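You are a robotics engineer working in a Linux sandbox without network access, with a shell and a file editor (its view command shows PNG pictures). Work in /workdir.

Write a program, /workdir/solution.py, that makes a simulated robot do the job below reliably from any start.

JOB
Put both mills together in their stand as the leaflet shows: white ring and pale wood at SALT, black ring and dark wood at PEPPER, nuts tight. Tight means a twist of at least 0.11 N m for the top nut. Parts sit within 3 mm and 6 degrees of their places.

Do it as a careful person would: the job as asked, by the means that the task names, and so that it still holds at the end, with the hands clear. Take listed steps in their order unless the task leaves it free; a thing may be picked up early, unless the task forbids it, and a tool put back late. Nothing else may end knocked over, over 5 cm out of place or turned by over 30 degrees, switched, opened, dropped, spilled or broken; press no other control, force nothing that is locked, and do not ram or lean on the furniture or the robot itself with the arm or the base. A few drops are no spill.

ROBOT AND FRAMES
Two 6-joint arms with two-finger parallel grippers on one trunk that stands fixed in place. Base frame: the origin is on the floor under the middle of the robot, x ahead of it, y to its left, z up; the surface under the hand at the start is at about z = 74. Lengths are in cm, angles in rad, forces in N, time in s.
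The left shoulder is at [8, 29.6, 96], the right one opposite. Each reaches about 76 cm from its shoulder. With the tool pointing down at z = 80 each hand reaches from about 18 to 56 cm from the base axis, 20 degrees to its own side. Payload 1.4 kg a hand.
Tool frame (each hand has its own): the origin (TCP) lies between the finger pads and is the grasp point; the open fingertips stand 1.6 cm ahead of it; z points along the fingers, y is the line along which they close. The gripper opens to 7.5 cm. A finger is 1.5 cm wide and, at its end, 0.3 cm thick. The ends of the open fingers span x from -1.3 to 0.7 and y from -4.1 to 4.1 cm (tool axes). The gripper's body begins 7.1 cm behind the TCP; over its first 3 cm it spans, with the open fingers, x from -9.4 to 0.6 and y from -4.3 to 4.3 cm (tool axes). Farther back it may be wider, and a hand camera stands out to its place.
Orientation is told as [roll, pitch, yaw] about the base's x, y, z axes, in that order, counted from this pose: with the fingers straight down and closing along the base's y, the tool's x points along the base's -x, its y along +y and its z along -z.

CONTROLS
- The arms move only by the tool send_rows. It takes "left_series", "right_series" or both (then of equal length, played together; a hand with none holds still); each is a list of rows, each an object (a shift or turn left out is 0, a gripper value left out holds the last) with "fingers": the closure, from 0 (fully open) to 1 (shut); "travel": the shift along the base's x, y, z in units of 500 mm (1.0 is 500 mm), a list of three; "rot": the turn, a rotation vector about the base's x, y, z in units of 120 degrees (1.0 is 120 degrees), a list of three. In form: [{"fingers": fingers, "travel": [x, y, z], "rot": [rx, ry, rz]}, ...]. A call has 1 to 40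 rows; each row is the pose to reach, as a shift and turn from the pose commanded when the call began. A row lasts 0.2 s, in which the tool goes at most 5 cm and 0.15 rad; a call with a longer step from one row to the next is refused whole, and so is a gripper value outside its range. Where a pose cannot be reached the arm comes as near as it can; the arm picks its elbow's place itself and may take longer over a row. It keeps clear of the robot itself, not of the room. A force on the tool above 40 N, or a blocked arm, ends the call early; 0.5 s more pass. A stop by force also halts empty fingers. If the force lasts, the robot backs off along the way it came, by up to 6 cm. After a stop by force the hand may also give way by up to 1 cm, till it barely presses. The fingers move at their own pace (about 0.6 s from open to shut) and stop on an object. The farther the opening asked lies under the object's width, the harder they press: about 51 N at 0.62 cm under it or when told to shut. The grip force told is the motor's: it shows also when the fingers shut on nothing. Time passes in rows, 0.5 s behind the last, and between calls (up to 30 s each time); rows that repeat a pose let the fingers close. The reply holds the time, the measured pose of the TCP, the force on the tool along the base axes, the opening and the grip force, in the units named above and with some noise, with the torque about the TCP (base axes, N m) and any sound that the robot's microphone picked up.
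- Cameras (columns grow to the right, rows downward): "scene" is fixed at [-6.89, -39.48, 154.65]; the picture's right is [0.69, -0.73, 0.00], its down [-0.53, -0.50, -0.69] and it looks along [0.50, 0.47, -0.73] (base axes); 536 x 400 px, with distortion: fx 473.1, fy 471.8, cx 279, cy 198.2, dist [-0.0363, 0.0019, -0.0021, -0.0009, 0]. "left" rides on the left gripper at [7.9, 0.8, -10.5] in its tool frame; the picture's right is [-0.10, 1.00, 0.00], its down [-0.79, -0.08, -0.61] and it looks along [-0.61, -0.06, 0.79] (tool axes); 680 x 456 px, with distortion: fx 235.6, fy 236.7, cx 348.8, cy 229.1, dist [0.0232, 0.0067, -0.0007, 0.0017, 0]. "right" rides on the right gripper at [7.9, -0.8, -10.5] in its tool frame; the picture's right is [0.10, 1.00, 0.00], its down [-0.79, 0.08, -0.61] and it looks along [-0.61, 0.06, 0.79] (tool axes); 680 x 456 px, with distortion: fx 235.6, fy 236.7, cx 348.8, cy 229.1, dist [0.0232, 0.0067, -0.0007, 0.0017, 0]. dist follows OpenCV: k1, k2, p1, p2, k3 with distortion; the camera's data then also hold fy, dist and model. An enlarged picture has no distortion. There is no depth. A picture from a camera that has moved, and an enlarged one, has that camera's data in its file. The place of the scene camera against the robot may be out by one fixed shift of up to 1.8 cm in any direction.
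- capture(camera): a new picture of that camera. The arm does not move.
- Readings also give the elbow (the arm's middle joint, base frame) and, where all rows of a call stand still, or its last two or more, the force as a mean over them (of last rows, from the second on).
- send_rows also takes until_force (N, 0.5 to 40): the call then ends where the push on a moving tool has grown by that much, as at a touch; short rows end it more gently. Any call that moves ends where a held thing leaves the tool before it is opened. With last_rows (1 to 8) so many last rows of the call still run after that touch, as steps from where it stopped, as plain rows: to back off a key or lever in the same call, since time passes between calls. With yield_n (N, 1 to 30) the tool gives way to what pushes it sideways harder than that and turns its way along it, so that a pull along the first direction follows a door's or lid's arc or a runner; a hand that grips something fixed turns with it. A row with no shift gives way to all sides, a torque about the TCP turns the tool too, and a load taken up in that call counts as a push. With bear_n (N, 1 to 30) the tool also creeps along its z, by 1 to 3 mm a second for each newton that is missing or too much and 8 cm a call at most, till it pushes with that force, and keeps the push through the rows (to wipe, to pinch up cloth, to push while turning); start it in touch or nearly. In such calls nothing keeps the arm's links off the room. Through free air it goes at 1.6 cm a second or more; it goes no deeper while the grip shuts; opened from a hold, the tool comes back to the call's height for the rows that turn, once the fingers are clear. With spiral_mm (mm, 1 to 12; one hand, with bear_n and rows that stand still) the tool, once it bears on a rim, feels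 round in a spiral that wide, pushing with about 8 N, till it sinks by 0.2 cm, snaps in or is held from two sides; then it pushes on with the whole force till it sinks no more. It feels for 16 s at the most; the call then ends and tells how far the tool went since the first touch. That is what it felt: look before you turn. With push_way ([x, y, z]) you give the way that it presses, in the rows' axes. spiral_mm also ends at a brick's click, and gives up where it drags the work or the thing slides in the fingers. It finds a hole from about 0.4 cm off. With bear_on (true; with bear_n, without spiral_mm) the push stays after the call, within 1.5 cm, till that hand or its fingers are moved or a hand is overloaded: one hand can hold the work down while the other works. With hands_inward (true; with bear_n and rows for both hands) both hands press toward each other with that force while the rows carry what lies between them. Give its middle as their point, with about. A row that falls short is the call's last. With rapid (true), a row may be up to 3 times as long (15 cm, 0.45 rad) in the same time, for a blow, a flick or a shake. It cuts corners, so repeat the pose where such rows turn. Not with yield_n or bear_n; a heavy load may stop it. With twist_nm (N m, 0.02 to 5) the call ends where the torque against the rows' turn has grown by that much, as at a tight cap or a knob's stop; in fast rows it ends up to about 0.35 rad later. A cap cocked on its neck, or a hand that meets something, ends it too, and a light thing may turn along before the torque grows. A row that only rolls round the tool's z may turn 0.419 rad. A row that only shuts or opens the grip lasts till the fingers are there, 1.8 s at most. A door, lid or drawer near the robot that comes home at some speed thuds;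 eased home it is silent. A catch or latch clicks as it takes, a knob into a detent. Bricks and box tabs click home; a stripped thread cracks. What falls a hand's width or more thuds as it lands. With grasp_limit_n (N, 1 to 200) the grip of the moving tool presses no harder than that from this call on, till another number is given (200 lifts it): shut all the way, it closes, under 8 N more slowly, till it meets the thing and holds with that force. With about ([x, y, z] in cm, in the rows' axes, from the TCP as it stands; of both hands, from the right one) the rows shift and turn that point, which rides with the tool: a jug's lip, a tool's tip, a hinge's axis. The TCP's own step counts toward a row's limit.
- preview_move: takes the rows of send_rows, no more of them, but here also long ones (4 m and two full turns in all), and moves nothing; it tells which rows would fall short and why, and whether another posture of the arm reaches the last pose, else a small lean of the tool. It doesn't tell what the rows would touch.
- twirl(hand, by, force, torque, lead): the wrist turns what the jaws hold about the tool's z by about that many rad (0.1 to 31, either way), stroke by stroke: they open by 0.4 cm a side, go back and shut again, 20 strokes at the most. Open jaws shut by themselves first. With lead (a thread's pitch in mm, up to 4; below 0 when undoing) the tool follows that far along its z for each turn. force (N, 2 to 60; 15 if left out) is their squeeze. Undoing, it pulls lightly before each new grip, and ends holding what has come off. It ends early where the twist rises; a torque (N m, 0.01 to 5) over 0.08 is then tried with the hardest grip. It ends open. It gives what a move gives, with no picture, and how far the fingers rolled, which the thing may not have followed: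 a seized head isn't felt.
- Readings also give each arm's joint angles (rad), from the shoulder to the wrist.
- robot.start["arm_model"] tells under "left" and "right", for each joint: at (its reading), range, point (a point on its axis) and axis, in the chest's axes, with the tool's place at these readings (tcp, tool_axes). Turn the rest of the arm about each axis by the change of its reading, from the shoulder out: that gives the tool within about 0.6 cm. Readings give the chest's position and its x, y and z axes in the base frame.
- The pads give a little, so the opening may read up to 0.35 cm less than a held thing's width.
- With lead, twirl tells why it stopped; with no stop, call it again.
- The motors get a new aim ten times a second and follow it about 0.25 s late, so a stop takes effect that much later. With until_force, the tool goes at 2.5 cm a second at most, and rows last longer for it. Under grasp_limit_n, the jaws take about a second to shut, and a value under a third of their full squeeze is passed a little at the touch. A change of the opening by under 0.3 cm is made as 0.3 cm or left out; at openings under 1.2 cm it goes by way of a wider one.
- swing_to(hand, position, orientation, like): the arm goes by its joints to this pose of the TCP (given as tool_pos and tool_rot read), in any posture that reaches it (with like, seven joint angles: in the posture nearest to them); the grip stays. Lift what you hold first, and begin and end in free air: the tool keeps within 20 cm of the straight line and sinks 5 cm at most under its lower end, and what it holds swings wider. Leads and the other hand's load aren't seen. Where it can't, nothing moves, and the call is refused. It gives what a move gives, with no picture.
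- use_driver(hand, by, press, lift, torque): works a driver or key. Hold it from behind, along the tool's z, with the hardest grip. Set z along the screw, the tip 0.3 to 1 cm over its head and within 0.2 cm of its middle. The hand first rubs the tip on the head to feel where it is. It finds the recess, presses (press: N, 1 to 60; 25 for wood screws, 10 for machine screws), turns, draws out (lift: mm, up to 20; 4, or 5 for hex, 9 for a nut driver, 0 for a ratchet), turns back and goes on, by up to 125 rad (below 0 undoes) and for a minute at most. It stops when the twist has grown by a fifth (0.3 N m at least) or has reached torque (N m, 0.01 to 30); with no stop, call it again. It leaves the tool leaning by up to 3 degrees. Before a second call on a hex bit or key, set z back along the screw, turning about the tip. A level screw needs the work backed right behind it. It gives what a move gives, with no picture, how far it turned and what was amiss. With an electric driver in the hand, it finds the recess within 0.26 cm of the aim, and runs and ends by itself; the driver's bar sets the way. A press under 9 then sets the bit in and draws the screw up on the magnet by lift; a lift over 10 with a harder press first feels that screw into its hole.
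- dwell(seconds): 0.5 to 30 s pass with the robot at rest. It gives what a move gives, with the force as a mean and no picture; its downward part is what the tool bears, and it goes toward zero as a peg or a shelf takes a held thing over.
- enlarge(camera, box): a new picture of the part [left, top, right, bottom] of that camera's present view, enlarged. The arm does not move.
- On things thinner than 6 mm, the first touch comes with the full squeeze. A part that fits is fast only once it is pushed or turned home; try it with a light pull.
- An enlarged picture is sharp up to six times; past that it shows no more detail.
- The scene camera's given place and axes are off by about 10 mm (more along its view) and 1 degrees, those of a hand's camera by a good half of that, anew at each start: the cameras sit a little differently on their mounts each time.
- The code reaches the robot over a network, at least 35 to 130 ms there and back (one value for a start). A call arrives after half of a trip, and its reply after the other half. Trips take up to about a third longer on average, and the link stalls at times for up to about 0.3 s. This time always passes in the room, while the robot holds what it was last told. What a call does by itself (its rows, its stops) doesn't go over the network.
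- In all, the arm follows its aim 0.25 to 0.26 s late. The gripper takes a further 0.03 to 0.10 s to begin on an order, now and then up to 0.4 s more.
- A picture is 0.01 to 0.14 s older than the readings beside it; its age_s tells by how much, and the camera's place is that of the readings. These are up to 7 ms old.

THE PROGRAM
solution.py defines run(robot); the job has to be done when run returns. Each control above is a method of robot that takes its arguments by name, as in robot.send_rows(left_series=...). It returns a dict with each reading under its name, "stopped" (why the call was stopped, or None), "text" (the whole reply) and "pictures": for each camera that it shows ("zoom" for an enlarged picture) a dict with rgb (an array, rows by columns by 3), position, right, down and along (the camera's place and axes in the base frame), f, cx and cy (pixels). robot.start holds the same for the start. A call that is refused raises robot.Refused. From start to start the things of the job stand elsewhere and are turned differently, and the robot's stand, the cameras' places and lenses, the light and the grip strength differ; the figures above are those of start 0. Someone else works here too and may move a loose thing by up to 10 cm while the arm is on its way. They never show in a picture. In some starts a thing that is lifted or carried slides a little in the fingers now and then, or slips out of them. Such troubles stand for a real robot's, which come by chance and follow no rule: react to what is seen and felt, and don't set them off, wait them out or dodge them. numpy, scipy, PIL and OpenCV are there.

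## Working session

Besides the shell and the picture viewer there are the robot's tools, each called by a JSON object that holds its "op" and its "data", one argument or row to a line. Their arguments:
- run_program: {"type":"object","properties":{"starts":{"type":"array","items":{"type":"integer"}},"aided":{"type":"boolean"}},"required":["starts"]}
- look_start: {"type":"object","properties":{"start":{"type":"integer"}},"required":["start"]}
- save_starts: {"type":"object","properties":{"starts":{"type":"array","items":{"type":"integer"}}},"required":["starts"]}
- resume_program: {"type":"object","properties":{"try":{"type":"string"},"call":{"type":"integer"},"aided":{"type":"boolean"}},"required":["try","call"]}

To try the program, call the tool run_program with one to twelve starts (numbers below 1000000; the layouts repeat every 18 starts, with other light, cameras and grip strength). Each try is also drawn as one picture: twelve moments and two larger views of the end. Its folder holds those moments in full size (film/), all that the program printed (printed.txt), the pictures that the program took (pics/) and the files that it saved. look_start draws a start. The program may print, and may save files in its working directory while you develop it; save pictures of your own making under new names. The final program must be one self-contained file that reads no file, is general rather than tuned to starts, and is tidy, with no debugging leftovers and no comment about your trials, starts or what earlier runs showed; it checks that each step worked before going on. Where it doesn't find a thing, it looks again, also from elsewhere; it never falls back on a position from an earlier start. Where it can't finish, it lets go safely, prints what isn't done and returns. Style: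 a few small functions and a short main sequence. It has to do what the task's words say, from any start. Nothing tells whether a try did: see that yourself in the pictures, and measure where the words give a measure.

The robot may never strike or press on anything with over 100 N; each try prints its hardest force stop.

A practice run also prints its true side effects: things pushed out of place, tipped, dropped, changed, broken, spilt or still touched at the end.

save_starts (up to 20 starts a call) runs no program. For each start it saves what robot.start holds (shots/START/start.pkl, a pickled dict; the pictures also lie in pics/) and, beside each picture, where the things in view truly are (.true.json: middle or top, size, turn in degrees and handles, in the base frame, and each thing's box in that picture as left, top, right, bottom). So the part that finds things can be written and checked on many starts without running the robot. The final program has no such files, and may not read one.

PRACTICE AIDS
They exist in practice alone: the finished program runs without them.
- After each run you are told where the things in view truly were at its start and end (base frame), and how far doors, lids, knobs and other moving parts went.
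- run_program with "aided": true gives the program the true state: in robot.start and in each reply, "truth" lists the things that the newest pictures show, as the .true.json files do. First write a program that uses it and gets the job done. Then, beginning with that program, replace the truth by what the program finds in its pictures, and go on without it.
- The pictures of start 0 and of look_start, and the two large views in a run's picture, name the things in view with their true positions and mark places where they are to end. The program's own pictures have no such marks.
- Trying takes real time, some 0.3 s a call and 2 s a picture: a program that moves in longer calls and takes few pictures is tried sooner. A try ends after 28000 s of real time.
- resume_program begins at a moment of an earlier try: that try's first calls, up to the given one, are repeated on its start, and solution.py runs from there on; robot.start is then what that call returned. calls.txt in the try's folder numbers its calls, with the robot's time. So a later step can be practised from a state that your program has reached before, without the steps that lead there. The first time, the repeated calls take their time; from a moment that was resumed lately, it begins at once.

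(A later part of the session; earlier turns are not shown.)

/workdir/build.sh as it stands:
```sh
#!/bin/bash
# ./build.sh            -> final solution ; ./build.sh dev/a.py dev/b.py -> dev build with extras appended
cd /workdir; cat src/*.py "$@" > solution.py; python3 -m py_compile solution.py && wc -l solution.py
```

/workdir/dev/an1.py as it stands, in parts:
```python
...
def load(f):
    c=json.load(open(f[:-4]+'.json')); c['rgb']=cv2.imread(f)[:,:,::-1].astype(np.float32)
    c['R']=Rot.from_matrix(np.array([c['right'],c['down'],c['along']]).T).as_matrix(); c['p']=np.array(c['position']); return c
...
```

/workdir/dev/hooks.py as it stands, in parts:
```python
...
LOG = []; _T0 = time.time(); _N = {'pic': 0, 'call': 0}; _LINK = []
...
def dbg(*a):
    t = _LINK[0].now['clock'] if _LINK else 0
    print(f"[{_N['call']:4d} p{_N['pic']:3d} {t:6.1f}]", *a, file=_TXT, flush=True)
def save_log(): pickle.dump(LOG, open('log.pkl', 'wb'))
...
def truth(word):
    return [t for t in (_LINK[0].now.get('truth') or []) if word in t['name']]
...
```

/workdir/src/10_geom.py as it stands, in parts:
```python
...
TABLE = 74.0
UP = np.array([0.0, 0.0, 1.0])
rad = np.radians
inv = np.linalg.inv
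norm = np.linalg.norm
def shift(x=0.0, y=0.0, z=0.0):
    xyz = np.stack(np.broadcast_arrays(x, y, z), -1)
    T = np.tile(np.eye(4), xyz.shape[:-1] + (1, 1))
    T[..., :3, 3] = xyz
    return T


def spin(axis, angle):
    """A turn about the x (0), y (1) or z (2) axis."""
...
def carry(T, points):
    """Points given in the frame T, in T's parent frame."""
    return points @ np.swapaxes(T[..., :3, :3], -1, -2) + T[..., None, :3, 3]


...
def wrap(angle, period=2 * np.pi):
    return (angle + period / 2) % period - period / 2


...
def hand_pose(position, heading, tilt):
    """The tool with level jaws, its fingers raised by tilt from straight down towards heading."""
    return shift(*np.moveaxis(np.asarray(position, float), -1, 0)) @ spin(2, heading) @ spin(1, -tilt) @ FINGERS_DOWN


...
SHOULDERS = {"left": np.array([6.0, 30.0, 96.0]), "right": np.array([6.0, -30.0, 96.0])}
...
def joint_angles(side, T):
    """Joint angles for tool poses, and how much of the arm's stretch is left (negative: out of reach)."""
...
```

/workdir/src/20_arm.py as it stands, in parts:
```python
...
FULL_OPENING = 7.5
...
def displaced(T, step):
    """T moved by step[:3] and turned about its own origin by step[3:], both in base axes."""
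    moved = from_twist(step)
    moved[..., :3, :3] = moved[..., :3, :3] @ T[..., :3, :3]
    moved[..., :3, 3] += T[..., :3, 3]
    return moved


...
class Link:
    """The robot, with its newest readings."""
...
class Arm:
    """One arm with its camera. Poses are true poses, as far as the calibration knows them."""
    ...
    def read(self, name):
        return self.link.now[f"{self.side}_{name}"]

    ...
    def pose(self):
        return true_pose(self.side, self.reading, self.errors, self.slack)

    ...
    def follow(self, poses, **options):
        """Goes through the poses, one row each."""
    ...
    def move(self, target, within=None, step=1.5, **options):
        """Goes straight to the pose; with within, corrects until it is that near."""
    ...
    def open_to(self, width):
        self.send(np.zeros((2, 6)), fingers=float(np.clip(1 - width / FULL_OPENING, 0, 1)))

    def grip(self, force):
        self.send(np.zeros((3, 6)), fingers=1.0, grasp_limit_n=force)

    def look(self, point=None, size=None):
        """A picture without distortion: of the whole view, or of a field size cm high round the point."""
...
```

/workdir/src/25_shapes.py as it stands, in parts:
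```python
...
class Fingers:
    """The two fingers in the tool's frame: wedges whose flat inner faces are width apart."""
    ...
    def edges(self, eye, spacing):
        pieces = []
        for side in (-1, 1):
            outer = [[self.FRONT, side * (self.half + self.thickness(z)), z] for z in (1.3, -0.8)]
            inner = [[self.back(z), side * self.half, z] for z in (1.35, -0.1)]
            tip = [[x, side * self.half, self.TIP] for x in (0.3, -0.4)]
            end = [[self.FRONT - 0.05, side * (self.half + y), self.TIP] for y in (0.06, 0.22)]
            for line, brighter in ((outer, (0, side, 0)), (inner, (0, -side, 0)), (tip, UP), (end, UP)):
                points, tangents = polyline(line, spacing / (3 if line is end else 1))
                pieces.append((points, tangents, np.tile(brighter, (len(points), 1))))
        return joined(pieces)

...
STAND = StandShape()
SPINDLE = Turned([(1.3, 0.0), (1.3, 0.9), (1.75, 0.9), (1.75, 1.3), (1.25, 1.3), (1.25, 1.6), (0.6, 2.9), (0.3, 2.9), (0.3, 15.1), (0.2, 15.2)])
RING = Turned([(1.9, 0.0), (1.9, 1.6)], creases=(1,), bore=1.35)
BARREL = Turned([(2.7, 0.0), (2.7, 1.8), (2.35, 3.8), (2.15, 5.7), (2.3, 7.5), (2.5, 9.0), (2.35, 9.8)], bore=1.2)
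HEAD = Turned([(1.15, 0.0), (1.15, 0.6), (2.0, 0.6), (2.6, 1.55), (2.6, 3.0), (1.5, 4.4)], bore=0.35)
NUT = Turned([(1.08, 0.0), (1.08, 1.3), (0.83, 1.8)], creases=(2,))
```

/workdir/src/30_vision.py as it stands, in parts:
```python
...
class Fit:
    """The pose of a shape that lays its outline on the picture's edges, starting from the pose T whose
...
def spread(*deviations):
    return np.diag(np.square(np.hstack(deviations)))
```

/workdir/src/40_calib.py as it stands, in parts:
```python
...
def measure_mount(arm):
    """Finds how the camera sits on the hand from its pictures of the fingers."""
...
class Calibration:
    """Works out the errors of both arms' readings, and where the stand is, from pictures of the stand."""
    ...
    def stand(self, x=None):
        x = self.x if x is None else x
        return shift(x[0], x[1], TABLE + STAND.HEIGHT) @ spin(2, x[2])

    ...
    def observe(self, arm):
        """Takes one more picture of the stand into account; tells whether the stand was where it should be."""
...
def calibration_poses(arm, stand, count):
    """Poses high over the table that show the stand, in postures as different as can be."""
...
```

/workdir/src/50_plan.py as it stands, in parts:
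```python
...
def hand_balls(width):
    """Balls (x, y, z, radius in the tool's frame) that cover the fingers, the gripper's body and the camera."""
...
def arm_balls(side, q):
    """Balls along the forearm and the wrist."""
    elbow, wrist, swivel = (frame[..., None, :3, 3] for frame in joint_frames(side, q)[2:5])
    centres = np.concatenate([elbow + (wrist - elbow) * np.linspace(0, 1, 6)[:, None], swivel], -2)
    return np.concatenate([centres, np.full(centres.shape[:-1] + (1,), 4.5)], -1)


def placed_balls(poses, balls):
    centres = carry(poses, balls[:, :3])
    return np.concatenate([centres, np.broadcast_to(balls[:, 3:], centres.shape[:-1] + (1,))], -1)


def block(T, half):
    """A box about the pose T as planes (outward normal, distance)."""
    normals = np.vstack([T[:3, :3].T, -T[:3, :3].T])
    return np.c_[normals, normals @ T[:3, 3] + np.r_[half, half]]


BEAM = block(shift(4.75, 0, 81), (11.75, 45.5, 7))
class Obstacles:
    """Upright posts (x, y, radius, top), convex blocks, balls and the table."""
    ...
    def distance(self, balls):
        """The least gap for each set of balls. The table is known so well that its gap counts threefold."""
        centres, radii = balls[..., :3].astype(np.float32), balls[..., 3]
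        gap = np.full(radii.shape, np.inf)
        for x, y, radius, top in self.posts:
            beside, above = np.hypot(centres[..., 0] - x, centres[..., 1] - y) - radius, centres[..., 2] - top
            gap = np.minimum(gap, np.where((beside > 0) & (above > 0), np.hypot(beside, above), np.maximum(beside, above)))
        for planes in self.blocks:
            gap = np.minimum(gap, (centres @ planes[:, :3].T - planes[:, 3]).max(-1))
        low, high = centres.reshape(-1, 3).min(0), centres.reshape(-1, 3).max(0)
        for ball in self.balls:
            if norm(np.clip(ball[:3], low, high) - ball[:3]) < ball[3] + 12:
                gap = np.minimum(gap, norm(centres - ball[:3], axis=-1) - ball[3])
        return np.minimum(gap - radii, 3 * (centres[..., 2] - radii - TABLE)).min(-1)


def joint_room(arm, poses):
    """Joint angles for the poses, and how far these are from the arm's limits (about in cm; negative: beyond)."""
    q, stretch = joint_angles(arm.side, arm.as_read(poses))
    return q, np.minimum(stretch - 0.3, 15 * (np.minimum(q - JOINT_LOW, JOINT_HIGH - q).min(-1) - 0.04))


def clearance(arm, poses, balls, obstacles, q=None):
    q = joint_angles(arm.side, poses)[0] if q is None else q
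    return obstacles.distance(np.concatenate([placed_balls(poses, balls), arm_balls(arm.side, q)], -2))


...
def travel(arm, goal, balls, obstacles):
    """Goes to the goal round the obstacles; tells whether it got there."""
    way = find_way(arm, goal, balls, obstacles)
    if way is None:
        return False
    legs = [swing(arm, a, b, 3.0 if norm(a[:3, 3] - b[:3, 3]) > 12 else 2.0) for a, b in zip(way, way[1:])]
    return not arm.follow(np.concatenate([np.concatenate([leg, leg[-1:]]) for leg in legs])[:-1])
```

```bash
cd /workdir && sed -i 's/end = \[\[self.FRONT - 0.05, side/end = [[self.FRONT, side/' src/25_shapes.py && cat > src/60_parts.py <<'E'


# ---------------------------------------------------------------- the parts and the ways to hold them

class Kind:
    """A kind of part. It is held at grip_height over its foot by the point grip_point of the tool; seat is
    the height of its foot in the finished mill, and entry the height at which it meets what it goes on."""

    def __init__(self, name, shape, grip_height, grip_point, width, force, seat, entry, tilts):
        self.name, self.shape, self.width, self.force, self.seat, self.entry = name, shape, width, force, seat, entry
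        self.grip_height, self.grip_point, self.tilts = grip_height, np.array(grip_point), rad(tilts)
        self.opening = min(FULL_OPENING, width + 2.4)
        heights = np.linspace(0, shape.height, int(shape.height / 0.8) + 1)
        self.balls = np.array([[0, 0, z, np.interp(z, *shape.profile.T[::-1])] for z in heights])

    def grasp(self, foot, heading, tilt):
        """The tool's pose when it holds the part upright with its foot there."""
        return hand_pose(foot + UP * self.grip_height, heading, tilt) @ shift(*-self.grip_point)


TIP = 90.3
KINDS = (Kind("spindle", SPINDLE, 9.5, (-0.2, 0, 0.3), 0.6, 30, 75.1, 76.0, (40, 30, 50, 20, 58)),
         Kind("ring", RING, 1.2, (0, 0, 1.0), 3.8, 15, 76.4, TIP, (45, 38, 30, 20, 49)),
         Kind("barrel", BARREL, 8.8, (-0.4, 0, 0.0), 5.0, 30, 76.4, TIP, (45, 52, 38, 58, 30, 20)),
         Kind("head", HEAD, 2.3, (-0.2, 0, 0.4), 5.2, 20, 85.6, TIP, (38, 45, 30, 20, 50)),
         Kind("nut", NUT, 1.25, (0, 0, 1.0), 2.16, 15, 89.6, TIP, (38, 44, 30, 20, 48)))
BACK_OFF = 5.5
HEADINGS = rad(np.arange(-75, 76, 7.5))


class Part:
    """A part, with the pose of its foot. socket is None until it has been put into a mill."""

    def __init__(self, kind, pale, pose):
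        self.kind, self.pale, self.pose, self.socket = kind, pale, pose, None

    @property
    def foot(self):
        return self.pose[:3, 3]

    def posts(self):
        centres = carry(self.pose, self.kind.balls[:, :3])
        if self.pose[2, 2] < 0.97:
            return [[x, y, r, z + r] for (x, y, z), r in zip(centres[::2], self.kind.balls[::2, 3])]
        x, y, z = self.foot
        if self.kind.shape is SPINDLE:
            return [[x, y, 1.75, z + 2.9], [x, y, 0.4, z + SPINDLE.height]]
        return [[x, y, self.kind.shape.radius, z + self.kind.shape.height]]


def bearing(arm, point):
    return np.arctan2(*(point - SHOULDERS[arm.side])[1::-1])


def ease(arm, kind, tilt, feet, obstacles, headings):
    """How easy it is, for each heading, to hold the part with its foot at each of the points in turn and to back
    off from the last with open fingers: the least of the gaps to things and to the arm's limits."""
    poses = kind.grasp(np.asarray(feet)[None], headings[:, None], tilt)
    poses = np.concatenate([poses, poses[:, -1:] @ shift(z=-BACK_OFF * np.array([0.5, 1]))], 1)
    q, room = joint_room(arm, poses)
    room = room.min(1)
    score = np.where(room > 0, np.minimum(room + 0.6, 2.0), -9.0)
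    fine = room > 0
    if fine.any():
        gaps = clearance(arm, poses[fine], hand_balls(kind.opening), obstacles, q[fine]).min(1)
        score[fine] = np.minimum(score[fine], 3) * 0.3 + np.where(gaps > 0.45, np.minimum(gaps, 2.5), -9.0)
    return score - 0.5 * abs(wrap(headings - bearing(arm, feet[-1]))) ** 2
E
python3 - <<'E'
s=open('/workdir/src/50_plan.py').read()
s=s.replace('''        return np.minimum(gap - radii, 3 * (centres[..., 2] - radii - TABLE)).min(-1)''','''        over_table = centres[..., 2] - radii - TABLE
        return np.minimum(gap - radii, np.where(over_table > 0.15, over_table + 2.5, over_table)).min(-1)''')
s=s.replace('"""The least gap for each set of balls. The table is known so well that its gap counts threefold."""','"""The least gap for each set of balls. The table is known so well that it needs hardly any."""')
open('/workdir/src/50_plan.py','w').write(s)
E
cat > dev/e7.py <<'E'
def polar(side, heading, reach, z, aim, tilt):
    s = 1 if side == 'left' else -1
    h = s * rad(heading)
    return hand_pose([6 + reach * np.cos(h), 30 * s + reach * np.sin(h), z], h + s * rad(aim), rad(tilt))
def tr_of(word, near):
    c = truth(word)
    if not c: return None
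    t = min(c, key=lambda t: norm(np.array(t['centre'][:2]) - near[:2]))
    return t
def tshow(part, tag, arm=None):
    t = tr_of(part.kind.name, part.foot if arm is None or arm.held is None else arm.pose[:3, 3])
    s = f"{tag:12s} {part.kind.name} truth {t['centre']} z {t['foot_top_z']} yaw {t['yaw']} tilt {t['tilt']}" if t else tag + ' not seen'
    if arm: s += f" | tcp {arm.pose[:3,3]} F {arm.read('ft_force')} T {arm.read('ft_torque')} w {arm.width} g {arm.read('gripper_force')}"
    dbg(s); return t
class W:
    def __init__(s, robot):
        s.link = link = Link(robot); _LINK.append(link); s.arms = [Arm(link, h) for h in ('left', 'right')]; s.parts = []; s.cal = None
    def other(s, arm): return s.arms[arm is s.arms[0]]
    def obstacles(s, arm, without=(), other=True):
        o = s.other(arm); T = o.pose
        balls = np.vstack([arm_balls(o.side, joint_angles(o.side, T)[0]), placed_balls(T, np.array([[0, 0, -1, 4.5], [-4.4, 0, -8, 7.5], [-4.4, 0, -16, 4.5], [7, 0, -11.4, 3.5]]))]) if other else []
        blocks = [BEAM, block(s.cal.stand() @ shift(z=-1), (11.2, 5.2, 1))] if s.parts else [block(shift(50, 0, 74), (80, 100, 16))]
        return Obstacles([p for q in s.parts if q not in without for p in q.posts()], blocks, balls)
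    def go(s, arm, T, without=()):
        balls = hand_balls(arm.width)
        if arm.held: balls = np.vstack([balls, placed_balls(arm.grip_pose, arm.held.kind.balls[1:])]); without = [*without, arm.held]
        ok = travel(arm, T, balls, s.obstacles(arm, without))
        if not ok: dbg('no way', T[:3, 3]); raise RuntimeError('no way')
    def park(s, arm): s.go(arm, polar(arm.side, 45, 30, 101, 0, 8))
def observer_pose(w, arm, P, heading, avoid):
    lo = np.random.default_rng(0).uniform([-np.pi, 20, 0.05, -0.25, -0.45], [np.pi, 42, 0.6, 0.25, -0.1], (3000, 5))
    az, dist, el, dy, dz = lo.T
    eye = P - dist[:, None] * np.c_[np.cos(az) * np.cos(el), np.sin(az) * np.cos(el), -np.sin(el)]
    T = hand_pose(eye, az + dy, np.pi / 2 - el - rad(37.5) - dz) @ shift(*-arm.mount[:3, 3])
    q, room = joint_room(arm, T); k = room > 1; T, q, az, dist, el, eye = T[k], q[k], az[k], dist[k], el[k], eye[k]
    score = -((abs(wrap(az - heading)) - rad(90)) / 0.5) ** 2 - dist / 15 - (el / 0.4) ** 2
    o = np.argsort(-score)[:150]
    gap = clearance(arm, T[o], hand_balls(7.5), avoid, q[o])
    sight = np.concatenate([P + (eye[o] - P)[:, None] * np.linspace(0.3, 1, 12)[:, None], np.zeros((len(o), 12, 1))], -1)
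    i = o[np.argmax(score[o] + np.minimum(gap - 5, 0) * 3 + np.minimum(avoid.distance(sight) - 1.5, 0))]
    dbg('observer', T[i, :3, 3], 'angle', np.degrees(wrap(az[i] - heading)), 'dist', dist[i], 'el', np.degrees(el[i]))
    return T[i]
def tag(name, **k): [e for e in LOG if e['kind'] == 'view'][-1].update(tag=name, **k)
def setup(robot):
    w = W(robot); st = truth('stand')[0]; seen = {}
    def note():
        for t in truth(''):
            if 'stand' not in t['name']: seen[(t['name'].split()[-1], round(t['centre'][0]), round(t['centre'][1]))] = t
    note()
    for arm in w.arms: w.park(arm)
    for arm in w.arms:
        w.go(arm, polar(arm.side, 0, 40, 98, 0, 10)); measure_mount(arm); arm.look(); note(); w.park(arm)
    w.cal = cal = Calibration(w.arms, [*st['centre'][:2], rad(st['yaw'])]); cal.deviation[:3] = [.03, .03, .005]; cal.cov = spread(cal.deviation)
    for arm in w.arms:
        for T in calibration_poses(arm, cal.stand()[:3, 3], 8): w.go(arm, T); cal.observe(arm); note()
        w.park(arm)
    K = {k.name: k for k in KINDS}
    w.parts = [Part(K[n], None, shift(*t['centre'][:2], TABLE) @ spin(2, rad(t['yaw']))) for (n, _, _), t in seen.items()]
    dbg(len(w.parts), 'parts'); return w
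def choose(w, kind, socket):
    best = (0, None)
    for part in w.parts:
        if part.kind is not kind or part.socket is not None: continue
        for arm in w.arms:
            mill = [p for p in w.parts if p.socket is not None]
            for k, tilt in enumerate(kind.tilts):
                hp = bearing(arm, part.foot) + HEADINGS; hs = bearing(arm, socket) + HEADINGS
                a = ease(arm, kind, tilt, [part.foot + 2 * UP, part.foot], w.obstacles(arm, [part], False), hp)
                low = max(kind.seat, TIP + 0.6 - 6.3 / np.cos(tilt) - kind.grip_height - 0.7) if kind.name == 'ring' else kind.seat
                feet = [np.r_[socket[:2], z] for z in np.linspace(kind.entry + 1.5, low, 4)]
                if kind.name == 'spindle':
                    hs = hp + w.cal.x[2] - np.arctan2(part.pose[1, 0], part.pose[0, 0]); hs = bearing(arm, socket) + wrap(hs - bearing(arm, socket), np.pi / 2)
                b = ease(arm, kind, tilt, feet, w.obstacles(arm, [part, *mill], False), hs)
                i, j = (a.argmax(), b.argmax()) if kind.name != 'spindle' else [np.argmax(np.minimum(a, b))] * 2
                sc = min(a[i], b[j]) - 0.1 * k
                if sc > best[0]: best = (sc, (part, arm, tilt, hp[i], hs[j], low))
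    return best[1]
def pick(w, part, arm, tilt, heading):
    kind = part.kind; arm.open_to(kind.opening)
    w.go(arm, kind.grasp(part.foot, heading, tilt) @ shift(z=-BACK_OFF))
    v = arm.look(part.foot + kind.shape.middle, kind.shape.height + 4); tag('pre', part=kind.name, at=part.pose)
    f = Fit(v, kind.shape, part.pose, spread(.3, .3, .07, [.003] * 3), [(Fingers(v.width), v.tool)])
    t = tshow(part, 'pre'); dbg('   fit', f.pose[:3, 3], f.quality)
    if kind.name == 'spindle': arm.look(part.foot + UP * 1.2, 5); tag('foot', part=kind.name, at=part.pose)
    if norm(np.array(t['centre'][:2]) - part.foot[:2]) > 1:
        dbg('MOVED'); part.pose = shift(*t['centre'][:2], TABLE) @ spin(2, rad(t['yaw'])); return False
    G = kind.grasp(part.foot, heading, tilt)
    arm.move(G @ shift(z=-0.6) , within=0.15); arm.move(G, within=0.1)
    v = arm.look(part.foot + kind.shape.middle, kind.shape.height + 3); tag('at', part=kind.name, at=part.pose)
    tshow(part, 'at', arm); arm.grip(kind.force); tshow(part, 'gripped', arm)
    arm.held = part; g = inv(arm.pose) @ part.pose
    c = carry(g, np.array([UP * kind.grip_height]))[0]; arm.grip_pose = shift(0, -c[1], 0) @ g
    arm.move(displaced(arm.pose, np.r_[0, 0, 2.5, 0, 0, 0]))
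    inhand(arm, 'lifted'); return True
def inhand(arm, name):
    kind = arm.held.kind; H = arm.pose @ arm.grip_pose
    v = arm.look(carry(H, kind.shape.middle[None])[0], kind.shape.height + 2); tag(name, part=kind.name, at=H)
    f = Fit(v, kind.shape, H, spread(.1, .1, .1, .02, .02, .001), [(Fingers(v.width), v.tool)])
    tshow(arm.held, name, arm); dbg('   expected', carry(H, kind.shape.middle[None])[0], 'fit', carry(f.pose, kind.shape.middle[None])[0], 'axis', np.degrees(f.pose[:2, 2]), round(f.quality, 2))
    return f
def place(w, part, arm, tilt, heading, low, socket):
    kind = part.kind; mill = [p for p in w.parts if p.socket is not None]; o = w.other(arm)
    def aim(z, xy=socket[:2]):
        T = kind.grasp(np.r_[xy, z], heading, tilt); H = T @ arm.grip_pose
        return displaced(T, np.r_[np.r_[xy, z] - H[:3, 3], 0, 0, 0])
    w.go(arm, aim(kind.entry + 2.0))
    P = np.r_[socket[:2], kind.entry + 0.4]
    w.go(o, observer_pose(w, o, P, heading, w.obstacles(o, [part])))
    arm.move(aim(kind.entry + 0.6), within=0.06)
    inhand(arm, 'hover'); arm.look(P, 6); tag('own', part=kind.name, at=arm.pose @ arm.grip_pose)
    o.look(P, 8 if kind.name != 'barrel' else 14); tag('obs', part=kind.name, at=arm.pose @ arm.grip_pose, worker=(arm.pose, arm.width))
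    for m in mill: tshow(m, '   mill')
    xy = socket[:2].copy()
    for attempt in range(5):
        arm.move(aim(kind.entry - 0.45, xy), step=0.3); t = tshow(part, 'entered', arm)
        o.look(P, 8); tag('obs_in', part=kind.name, at=arm.pose @ arm.grip_pose, worker=(arm.pose, arm.width))
        if t['foot_top_z'][0] < kind.entry - 0.2 or kind.name == 'nut': break
        arm.move(aim(kind.entry + 0.5, xy)); t = tshow(part, 'again', arm)
        sp = np.array(tr_of('spindle', socket)['centre'][:2]) if mill else socket[:2]
        xy += np.clip(sp - t['centre'][:2], -.2, .2) * 0.7 + np.random.default_rng(attempt).normal(0, .04, 2); arm.move(aim(kind.entry + 0.5, xy), within=0.05)
    if kind.name == 'nut': return aim, xy
    if low < kind.entry - 2: arm.move(aim(low + 0.8, xy), step=1.0); tshow(part, 'near', arm)
    arm.move(aim(low - (0.4 if kind.name != 'ring' else 0), xy), step=0.3, until_force=12); tshow(part, 'down', arm)
    arm.open_to(kind.opening); t = tshow(part, 'released', arm); arm.held = None
    part.socket = 0; part.pose = shift(*socket[:2], t['foot_top_z'][0])
    arm.move(arm.pose @ shift(z=-BACK_OFF)); tshow(part, 'left', arm)
    for m in mill: tshow(m, '   mill')
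    arm.look(part.foot + UP * 1.5, 9); tag('seated', part=kind.name, at=part.pose)
    o.look(part.foot + UP * 1.5, 9); tag('seated_obs', part=kind.name, at=part.pose)
    w.park(o); w.park(arm)
def turn_about(arm, P, angle, dz=0, **k):
    n = int(abs(angle) / 0.12) + 1; T = arm.pose
    return arm.follow([shift(*P) @ shift(z=dz * s) @ spin(2, angle * s) @ shift(*-P) @ T for s in np.linspace(0, 1, n + 1)[1:]], **k)
@guarded
def run(robot):
    w = setup(robot); S = w.cal.stand()
    socket = min(carry(S, STAND.SOCKETS), key=lambda p: min(norm((p - a)[:2]) for a in SHOULDERS.values())); dbg('socket', socket)
    for kind in KINDS:
        for _ in range(3):
            c = choose(w, kind, socket)
            if c is None: dbg('no plan', kind.name); return
            part, arm, tilt, hp, hs, low = c; dbg('PLAN', kind.name, arm.side, part.foot, np.degrees([tilt, hp, hs]), low)
            if pick(w, part, arm, tilt, hp): break
        r = place(w, part, arm, tilt, hs, low, socket); save_log()
    aim, xy = r; P = np.r_[xy, 90]; o = w.other(arm); dbg('CALL', _N['call'])
    half = rad(35)
    turn_about(arm, P, -half); tshow(part, 'turned', arm)
    for k in range(24):
        arm.open_to(3.4); t = tshow(part, 'open', arm)
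        if k % 6 == 0: o.look(P, 8); tag('screw', part='nut'); arm.look(P + UP, 6); tag('screw_own', part='nut')
        z = t['foot_top_z'][0]; G = kind.grasp(np.r_[t['centre'][:2], z], hs + half, tilt)
        turn_about(arm, P, 2 * half); arm.move(G, within=0.1); arm.grip(12)
        turn_about(arm, P, -2 * half, -0.15); tshow(part, f'stroke {k}', arm)
    arm.open_to(4); arm.move(arm.pose @ shift(z=-BACK_OFF)); arm.held = None
    for m in w.parts:
        if m.socket is not None: tshow(m, '   mill')
E
./build.sh dev/hooks.py dev/e7.py && time python3 dev/fake.py 0; tail -12 tmp/fake/log.txt | cut -c1-200; grep PLAN tmp/fake/log.txt
```

```text
1043 solution.py
[ 286 p 76  425.0] stroke 20    nut truth [55.3, 39.5, 74.9] z [74.0, 75.8] yaw -169.0 tilt 0 | tcp [68.09 27.06 75.86] F [0.4, -0.3, -0.2] T [-0.03, 0.01, 0.0] w 0.0 g 0.0
[ 287 p 76  425.9] open         nut truth [55.3, 39.5, 74.9] z [74.0, 75.8] yaw -169.0 tilt 0 | tcp [68.09 27.06 75.86] F [0.4, -0.3, -0.2] T [-0.03, 0.01, 0.0] w 3.4000000000000004 g 0.0
[ 291 p 76  433.1] stroke 21    nut truth [55.3, 39.5, 74.9] z [74.0, 75.8] yaw -169.0 tilt 0 | tcp [68.09 27.06 75.86] F [0.4, -0.3, -0.2] T [-0.03, 0.01, 0.0] w 0.0 g 0.0
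[ 292 p 76  434.0] open         nut truth [55.3, 39.5, 74.9] z [74.0, 75.8] yaw -169.0 tilt 0 | tcp [68.09 27.06 75.86] F [0.4, -0.3, -0.2] T [-0.03, 0.01, 0.0] w 3.4000000000000004 g 0.0
[ 296 p 76  441.2] stroke 22    nut truth [55.3, 39.5, 74.9] z [74.0, 75.8] yaw -169.0 tilt 0 | tcp [68.09 27.06 75.86] F [0.4, -0.3, -0.2] T [-0.03, 0.01, 0.0] w 0.0 g 0.0
[ 297 p 76  442.1] open         nut truth [55.3, 39.5, 74.9] z [74.0, 75.8] yaw -169.0 tilt 0 | tcp [68.09 27.06 75.86] F [0.4, -0.3, -0.2] T [-0.03, 0.01, 0.0] w 3.4000000000000004 g 0.0
[ 301 p 76  449.3] stroke 23    nut truth [55.3, 39.5, 74.9] z [74.0, 75.8] yaw -169.0 tilt 0 | tcp [68.09 27.06 75.86] F [0.4, -0.3, -0.2] T [-0.03, 0.01, 0.0] w 0.0 g 0.0
[ 303 p 76  451.5]    mill      ring truth [43.0, 35.9, 74.8] z [74.0, 75.6] yaw -87.0 tilt 0
[ 303 p 76  451.5]    mill      barrel truth [68.7, 8.8, 78.9] z [74.0, 83.8] yaw 97.0 tilt 0
[ 303 p 76  451.5]    mill      spindle truth [65.5, 23.5, 81.6] z [74.0, 89.2] yaw -20.0 tilt 0
[ 303 p 76  451.5]    mill      head truth [37.2, 27.6, 76.2] z [74.0, 78.4] yaw -93.0 tilt 0
[ 303 p 76  451.5] real 13.037485361099243
[  54 p 24   85.6] PLAN spindle left [65.5 23.5 74. ] [ 40.   -21.23   3.77] 75.1
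[  79 p 34  119.1] PLAN ring left [32.5 -3.5 74. ] [ 45.   -59.15  -8.36] 80.09045455704948
[ 104 p 43  157.9] PLAN barrel left [43.7 49.2 74. ] [45.   26.99 -8.36] 76.4
[ 129 p 52  195.3] PLAN head left [37.2 27.6 74. ] [ 38.   -26.9   -8.36] 85.6
[ 154 p 61  230.5] PLAN nut left [55.3 39.5 74. ] [38.   10.91 -8.36] 89.6
real	0m13.440s
user	0m13.164s
sys	0m0.453s
```

```bash
cd /workdir && python3 - <<'E'
s=open('dev/e7.py').read()
s=s.replace("        z = t['foot_top_z'][0]; G =","        if t['foot_top_z'][0] < 85: break\n        z = t['foot_top_z'][0]; G =")
s=s.replace("blocks = [BEAM, block","blocks = [BEAM, block(shift(100, 0, 74), (20, 100, 27)), block")
open('dev/e7.py','w').write(s)
E
./build.sh dev/hooks.py dev/e7.py
```

```text
1044 solution.py
```

{"op": "run_program", "data": {
  "starts": [0,2,5,8],
  "aided": true
}}

```text
start 0: the program ran to its end; ended at 95 s after 54 calls; force stops 0; side effects: none; picture: runs/009_start0/film.png
truly, at the start (base frame, cm): mill stand middle [53.9, 17.4, 75.0], turned 95.0 degrees; mill spindle middle [34.2, 9.6, 81.6], turned -161.0 degrees; grinding ring middle [32.5, -3.5, 74.8], turned -136.0 degrees; mill barrel middle [43.7, 49.2, 78.9], turned -53.0 degrees; mill head middle [50.2, 0.6, 76.2], turned -24.0 degrees; mill spindle middle [65.5, 23.5, 81.6], turned -20.0 degrees; grinding ring middle [43.0, 35.9, 74.8], turned -87.0 degrees; mill barrel middle [68.7, 8.8, 78.9], turned 97.0 degrees; mill head middle [37.2, 27.6, 76.2], turned -93.0 degrees; top nut middle [55.3, 39.5, 74.9], turned -169.0 degrees; top nut middle [52.1, -22.0, 74.9], turned 95.0 degrees
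truly, at the end (base frame, cm): mill stand middle [53.9, 17.4, 75.0], turned 95.0 degrees; mill spindle middle [34.2, 9.6, 81.6], turned -161.0 degrees; grinding ring middle [32.5, -3.5, 74.8], turned -136.0 degrees; mill barrel middle [43.7, 49.2, 78.9], turned -53.0 degrees; mill head middle [50.2, 0.6, 76.2], turned -24.0 degrees; mill spindle middle [65.5, 23.5, 81.6], turned -20.0 degrees; grinding ring middle [43.0, 35.9, 74.8], turned -87.0 degrees; mill barrel middle [68.7, 8.8, 78.9], turned 97.0 degrees; mill head middle [37.2, 27.6, 76.2], turned -93.0 degrees; top nut middle [55.3, 39.5, 74.9], turned -169.0 degrees; top nut middle [52.1, -22.0, 74.9], turned 95.0 degrees
Traceback (most recent call last):
  File "solution.py", line 884, in run
    try: f(robot)
         ~^^^^^^^
  File "solution.py", line 1023, in run
    w = setup(robot); S = w.cal.stand()
  File "solution.py", line 945, in setup
    w.parts = [Part(K[n], None, shift(*t['centre'][:2], TABLE) @ spin(2, rad(t['yaw']))) for (n, _, _), t in seen.items()]
                    ~^^^
KeyError: 'leaflet'

start 2: the program ran to its end; ended at 108 s after 54 calls; force stops 0; side effects: none; picture: runs/009_start2/film.png
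truly, at the start (base frame, cm): mill stand middle [39.6, 5.8, 75.0], turned -13.0 degrees; mill spindle middle [68.6, 30.4, 81.6], turned 48.0 degrees; grinding ring middle [38.7, -8.3, 74.8], turned 75.0 degrees; mill barrel middle [40.6, 51.1, 78.9], turned -111.0 degrees; mill head middle [36.0, -19.6, 76.2], turned -55.0 degrees; mill spindle middle [58.8, -20.0, 81.6], turned -55.0 degrees; grinding ring middle [31.6, 18.9, 74.8], turned -82.0 degrees; mill barrel middle [61.7, 9.3, 78.9], turned 132.0 degrees; mill head middle [58.5, 29.7, 76.2], turned 3.0 degrees; top nut middle [71.4, 37.5, 74.9], turned 27.0 degrees; top nut middle [55.7, -29.8, 74.9], turned -151.0 degrees
truly, at the end (base frame, cm): mill stand middle [39.6, 5.8, 75.0], turned -13.0 degrees; mill spindle middle [68.6, 30.4, 81.6], turned 48.0 degrees; grinding ring middle [38.7, -8.3, 74.8], turned 75.0 degrees; mill barrel middle [40.6, 51.1, 78.9], turned -111.0 degrees; mill head middle [36.0, -19.6, 76.2], turned -55.0 degrees; mill spindle middle [58.8, -20.0, 81.6], turned -55.0 degrees; grinding ring middle [31.6, 18.9, 74.8], turned -82.0 degrees; mill barrel middle [61.7, 9.3, 78.9], turned 132.0 degrees; mill head middle [58.5, 29.7, 76.2], turned 3.0 degrees; top nut middle [71.4, 37.5, 74.9], turned 27.0 degrees; top nut middle [55.7, -29.8, 74.9], turned -151.0 degrees
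Traceback (most recent call last):
  File "solution.py", line 884, in run
    try: f(robot)
         ~^^^^^^^
  File "solution.py", line 1023, in run
    w = setup(robot); S = w.cal.stand()
  File "solution.py", line 945, in setup
    w.parts = [Part(K[n], None, shift(*t['centre'][:2], TABLE) @ spin(2, rad(t['yaw']))) for (n, _, _), t in seen.items()]
                    ~^^^
KeyError: 'leaflet'

start 5: the program ran to its end; ended at 104 s after 54 calls; force stops 0; side effects: none; picture: runs/009_start5/film.png
truly, at the start (base frame, cm): mill stand middle [46.3, 6.1, 75.0], turned 168.0 degrees; mill spindle middle [61.5, -6.2, 81.6], turned -88.0 degrees; grinding ring middle [29.7, -2.9, 74.8], turned -74.0 degrees; mill barrel middle [49.9, 39.6, 78.9], turned -132.0 degrees; mill head middle [64.7, 8.9, 76.2], turned -74.0 degrees; mill spindle middle [64.0, -16.7, 81.6], turned -164.0 degrees; grinding ring middle [29.4, 11.7, 74.8], turned 82.0 degrees; mill barrel middle [49.4, -10.7, 78.9], turned -28.0 degrees; mill head middle [49.7, 29.7, 76.2], turned -33.0 degrees; top nut middle [60.2, 31.9, 74.9], turned 139.0 degrees; top nut middle [47.8, -36.1, 74.9], turned 105.0 degrees
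truly, at the end (base frame, cm): mill stand middle [46.3, 6.1, 75.0], turned 168.0 degrees; mill spindle middle [61.5, -6.2, 81.6], turned -88.0 degrees; grinding ring middle [29.7, -2.9, 74.8], turned -74.0 degrees; mill barrel middle [49.9, 39.6, 78.9], turned -132.0 degrees; mill head middle [64.7, 8.9, 76.2], turned -74.0 degrees; mill spindle middle [64.0, -16.7, 81.6], turned -164.0 degrees; grinding ring middle [29.4, 11.7, 74.8], turned 82.0 degrees; mill barrel middle [49.4, -10.7, 78.9], turned -28.0 degrees; mill head middle [49.7, 29.7, 76.2], turned -33.0 degrees; top nut middle [60.2, 31.9, 74.9], turned 139.0 degrees; top nut middle [47.8, -36.1, 74.9], turned 105.0 degrees
Traceback (most recent call last):
  File "solution.py", line 884, in run
    try: f(robot)
         ~^^^^^^^
  File "solution.py", line 1023, in run
    w = setup(robot); S = w.cal.stand()
  File "solution.py", line 945, in setup
    w.parts = [Part(K[n], None, shift(*t['centre'][:2], TABLE) @ spin(2, rad(t['yaw']))) for (n, _, _), t in seen.items()]
                    ~^^^
KeyError: 'leaflet'

start 8: the program ran to its end; ended at 99 s after 54 calls; force stops 0; side effects: none; picture: runs/009_start8/film.png
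truly, at the start (base frame, cm): mill stand middle [54.0, 2.2, 75.0], turned -41.0 degrees; mill spindle middle [49.3, 18.1, 81.6], turned 61.0 degrees; grinding ring middle [35.4, -3.1, 74.8], turned -97.0 degrees; mill barrel middle [54.4, 25.9, 78.9], turned 109.0 degrees; mill head middle [34.2, 13.4, 76.2], turned 78.0 degrees; mill spindle middle [64.2, 26.3, 81.6], turned -110.0 degrees; grinding ring middle [26.8, 16.6, 74.8], turned -65.0 degrees; mill barrel middle [54.2, -31.8, 78.9], turned -160.0 degrees; mill head middle [43.0, 37.1, 76.2], turned 151.0 degrees; top nut middle [70.5, 38.7, 74.9], turned -10.0 degrees; top nut middle [59.0, -18.7, 74.9], turned -114.0 degrees
truly, at the end (base frame, cm): mill stand middle [54.0, 2.2, 75.0], turned -41.0 degrees; mill spindle middle [49.3, 18.1, 81.6], turned 61.0 degrees; grinding ring middle [35.4, -3.1, 74.8], turned -97.0 degrees; mill barrel middle [54.4, 25.9, 78.9], turned 109.0 degrees; mill head middle [34.2, 13.4, 76.2], turned 78.0 degrees; mill spindle middle [64.2, 26.3, 81.6], turned -110.0 degrees; grinding ring middle [26.8, 16.6, 74.8], turned -65.0 degrees; mill barrel middle [54.2, -31.8, 78.9], turned -160.0 degrees; mill head middle [43.0, 37.1, 76.2], turned 151.0 degrees; top nut middle [70.5, 38.7, 74.9], turned -10.0 degrees; top nut middle [59.0, -18.7, 74.9], turned -114.0 degrees
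Traceback (most recent call last):
  File "solution.py", line 884, in run
    try: f(robot)
         ~^^^^^^^
  File "solution.py", line 1023, in run
    w = setup(robot); S = w.cal.stand()
  File "solution.py", line 945, in setup
    w.parts = [Part(K[n], None, shift(*t['centre'][:2], TABLE) @ spin(2, rad(t['yaw']))) for (n, _, _), t in seen.items()]
                    ~^^^
KeyError: 'leaflet'
```

```bash
cd /workdir && sed -i "s/if 'stand' not in t\['name'\]: seen/if t['name'].split()[-1] in [k.name for k in KINDS]: seen/" dev/e7.py && ./build.sh dev/hooks.py dev/e7.py && python3 - <<'E'
import pickle
L=pickle.load(open('/workdir/runs/009_start0/log.pkl','rb'))
print({t['name'] for e in L if e['kind']=='call' for t in e['now'].get('truth') or []})
E
```

```text
1044 solution.py
{'grinding ring', 'mill stand', 'mill head', 'mill spindle', 'mill barrel', 'top nut', 'mills leaflet'}
```

{"op": "run_program", "data": {
  "starts": [0,2,5,8],
  "aided": true
}}

```text
start 0: the program ran to its end; ended at 383 s after 296 calls; force stops 0; side effects: none; picture: runs/010_start0/film.png
truly, at the start (base frame, cm): mill stand middle [53.9, 17.4, 75.0], turned 95.0 degrees; mill spindle middle [34.2, 9.6, 81.6], turned -161.0 degrees; grinding ring middle [32.5, -3.5, 74.8], turned -136.0 degrees; mill barrel middle [43.7, 49.2, 78.9], turned -53.0 degrees; mill head middle [50.2, 0.6, 76.2], turned -24.0 degrees; mill spindle middle [65.5, 23.5, 81.6], turned -20.0 degrees; grinding ring middle [43.0, 35.9, 74.8], turned -87.0 degrees; mill barrel middle [68.7, 8.8, 78.9], turned 97.0 degrees; mill head middle [37.2, 27.6, 76.2], turned -93.0 degrees; top nut middle [55.3, 39.5, 74.9], turned -169.0 degrees; top nut middle [52.1, -22.0, 74.9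], turned 95.0 degrees
truly, at the end (base frame, cm): mill stand middle [53.9, 17.4, 75.0], turned 95.0 degrees; mill spindle middle [34.2, 9.6, 81.6], turned -161.0 degrees; grinding ring middle [65.2, 22.0, 74.8], turned -28.0 degrees; mill barrel middle [53.0, 22.9, 81.4], turned -85.0 degrees; mill head middle [50.2, 0.6, 76.2], turned -24.0 degrees; mill spindle middle [45.9, 21.8, 75.8], turned -111.0 degrees; grinding ring middle [43.0, 35.9, 74.8], turned -87.0 degrees; mill barrel middle [68.7, 8.8, 78.9], turned 97.0 degrees; mill head middle [65.0, 2.4, 76.2], turned 107.0 degrees; top nut middle [52.1, -22.0, 74.9], turned 95.0 degrees; mills leaflet middle [83.2, 10.5, 87.3], turned -89.0 degrees

start 2: the program ran to its end; ended at 360 s after 263 calls; force stops 0; side effects: none; picture: runs/010_start2/film.png
truly, at the start (base frame, cm): mill stand middle [39.6, 5.8, 75.0], turned -13.0 degrees; mill spindle middle [68.6, 30.4, 81.6], turned 48.0 degrees; grinding ring middle [38.7, -8.3, 74.8], turned 75.0 degrees; mill barrel middle [40.6, 51.1, 78.9], turned -111.0 degrees; mill head middle [36.0, -19.6, 76.2], turned -55.0 degrees; mill spindle middle [58.8, -20.0, 81.6], turned -55.0 degrees; grinding ring middle [31.6, 18.9, 74.8], turned -82.0 degrees; mill barrel middle [61.7, 9.3, 78.9], turned 132.0 degrees; mill head middle [58.5, 29.7, 76.2], turned 3.0 degrees; top nut middle [71.4, 37.5, 74.9], turned 27.0 degrees; top nut middle [55.7, -29.8, 74.9], turned -151.0 degrees
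truly, at the end (base frame, cm): mill stand middle [39.6, 5.8, 75.0], turned -13.0 degrees; mill spindle middle [68.6, 30.4, 81.6], turned 48.0 degrees; grinding ring middle [32.0, 6.7, 77.8], turned 121.0 degrees; mill barrel middle [26.0, 3.8, 78.0], turned 110.0 degrees; mill head middle [42.4, 9.5, 78.2], turned -120.0 degrees; mill spindle middle [27.1, 4.3, 77.8], turned -62.0 degrees; grinding ring middle [31.6, 18.9, 74.8], turned -82.0 degrees; mill barrel middle [61.7, 9.3, 78.9], turned 132.0 degrees; mill head middle [58.5, 29.7, 76.2], turned 3.0 degrees; top nut middle [71.4, 37.5, 74.9], turned 27.0 degrees; top nut middle [39.2, 13.8, 74.9], turned 24.0 degrees

start 5: the program ran to its end; ended at 426 s after 322 calls; force stops 0; side effects: none; picture: runs/010_start5/film.png
truly, at the start (base frame, cm): mill stand middle [46.3, 6.1, 75.0], turned 168.0 degrees; mill spindle middle [61.5, -6.2, 81.6], turned -88.0 degrees; grinding ring middle [29.7, -2.9, 74.8], turned -74.0 degrees; mill barrel middle [49.9, 39.6, 78.9], turned -132.0 degrees; mill head middle [64.7, 8.9, 76.2], turned -74.0 degrees; mill spindle middle [64.0, -16.7, 81.6], turned -164.0 degrees; grinding ring middle [29.4, 11.7, 74.8], turned 82.0 degrees; mill barrel middle [49.4, -10.7, 78.9], turned -28.0 degrees; mill head middle [49.7, 29.7, 76.2], turned -33.0 degrees; top nut middle [60.2, 31.9, 74.9], turned 139.0 degrees; top nut middle [47.8, -36.1, 74.9], turned 105.0 degrees
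truly, at the end (base frame, cm): mill stand middle [46.3, 6.1, 75.0], turned 168.0 degrees; mill spindle middle [61.5, -6.2, 81.6], turned -88.0 degrees; grinding ring middle [40.4, 6.7, 77.1], turned -90.0 degrees; mill barrel middle [40.4, 6.6, 80.9], turned 179.0 degrees; mill head middle [40.4, 6.7, 87.2], turned -113.0 degrees; mill spindle middle [40.5, 6.7, 82.8], turned -102.0 degrees; grinding ring middle [29.4, 11.7, 74.8], turned 82.0 degrees; mill barrel middle [49.4, -10.7, 78.9], turned -28.0 degrees; mill head middle [49.7, 29.7, 76.2], turned -33.0 degrees; top nut middle [60.2, 31.9, 74.9], turned 139.0 degrees; top nut middle [58.0, -1.1, 74.9], turned -102.0 degrees

start 8: the program ran to its end; ended at 384 s after 272 calls; force stops 0; side effects: none; picture: runs/010_start8/film.png
truly, at the start (base frame, cm): mill stand middle [54.0, 2.2, 75.0], turned -41.0 degrees; mill spindle middle [49.3, 18.1, 81.6], turned 61.0 degrees; grinding ring middle [35.4, -3.1, 74.8], turned -97.0 degrees; mill barrel middle [54.4, 25.9, 78.9], turned 109.0 degrees; mill head middle [34.2, 13.4, 76.2], turned 78.0 degrees; mill spindle middle [64.2, 26.3, 81.6], turned -110.0 degrees; grinding ring middle [26.8, 16.6, 74.8], turned -65.0 degrees; mill barrel middle [54.2, -31.8, 78.9], turned -160.0 degrees; mill head middle [43.0, 37.1, 76.2], turned 151.0 degrees; top nut middle [70.5, 38.7, 74.9], turned -10.0 degrees; top nut middle [59.0, -18.7, 74.9], turned -114.0 degrees
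truly, at the end (base frame, cm): mill stand middle [54.0, 2.2, 75.0], turned -41.0 degrees; mill spindle middle [43.0, 1.8, 77.5], turned -71.0 degrees; grinding ring middle [47.5, 4.0, 77.8], turned -60.0 degrees; mill barrel middle [41.8, 1.2, 77.7], turned 136.0 degrees; mill head middle [34.2, 13.4, 76.2], turned 78.0 degrees; mill spindle middle [64.2, 26.3, 81.6], turned -110.0 degrees; grinding ring middle [26.8, 16.6, 74.8], turned -65.0 degrees; mill barrel middle [54.2, -31.8, 78.9], turned -160.0 degrees; mill head middle [34.8, -2.1, 76.6], turned 121.0 degrees; top nut middle [70.5, 38.7, 74.9], turned -10.0 degrees; top nut middle [56.9, 3.3, 77.0], turned -104.0 degrees; mills leaflet middle [83.9, 11.0, 87.3], turned -88.0 degrees
```

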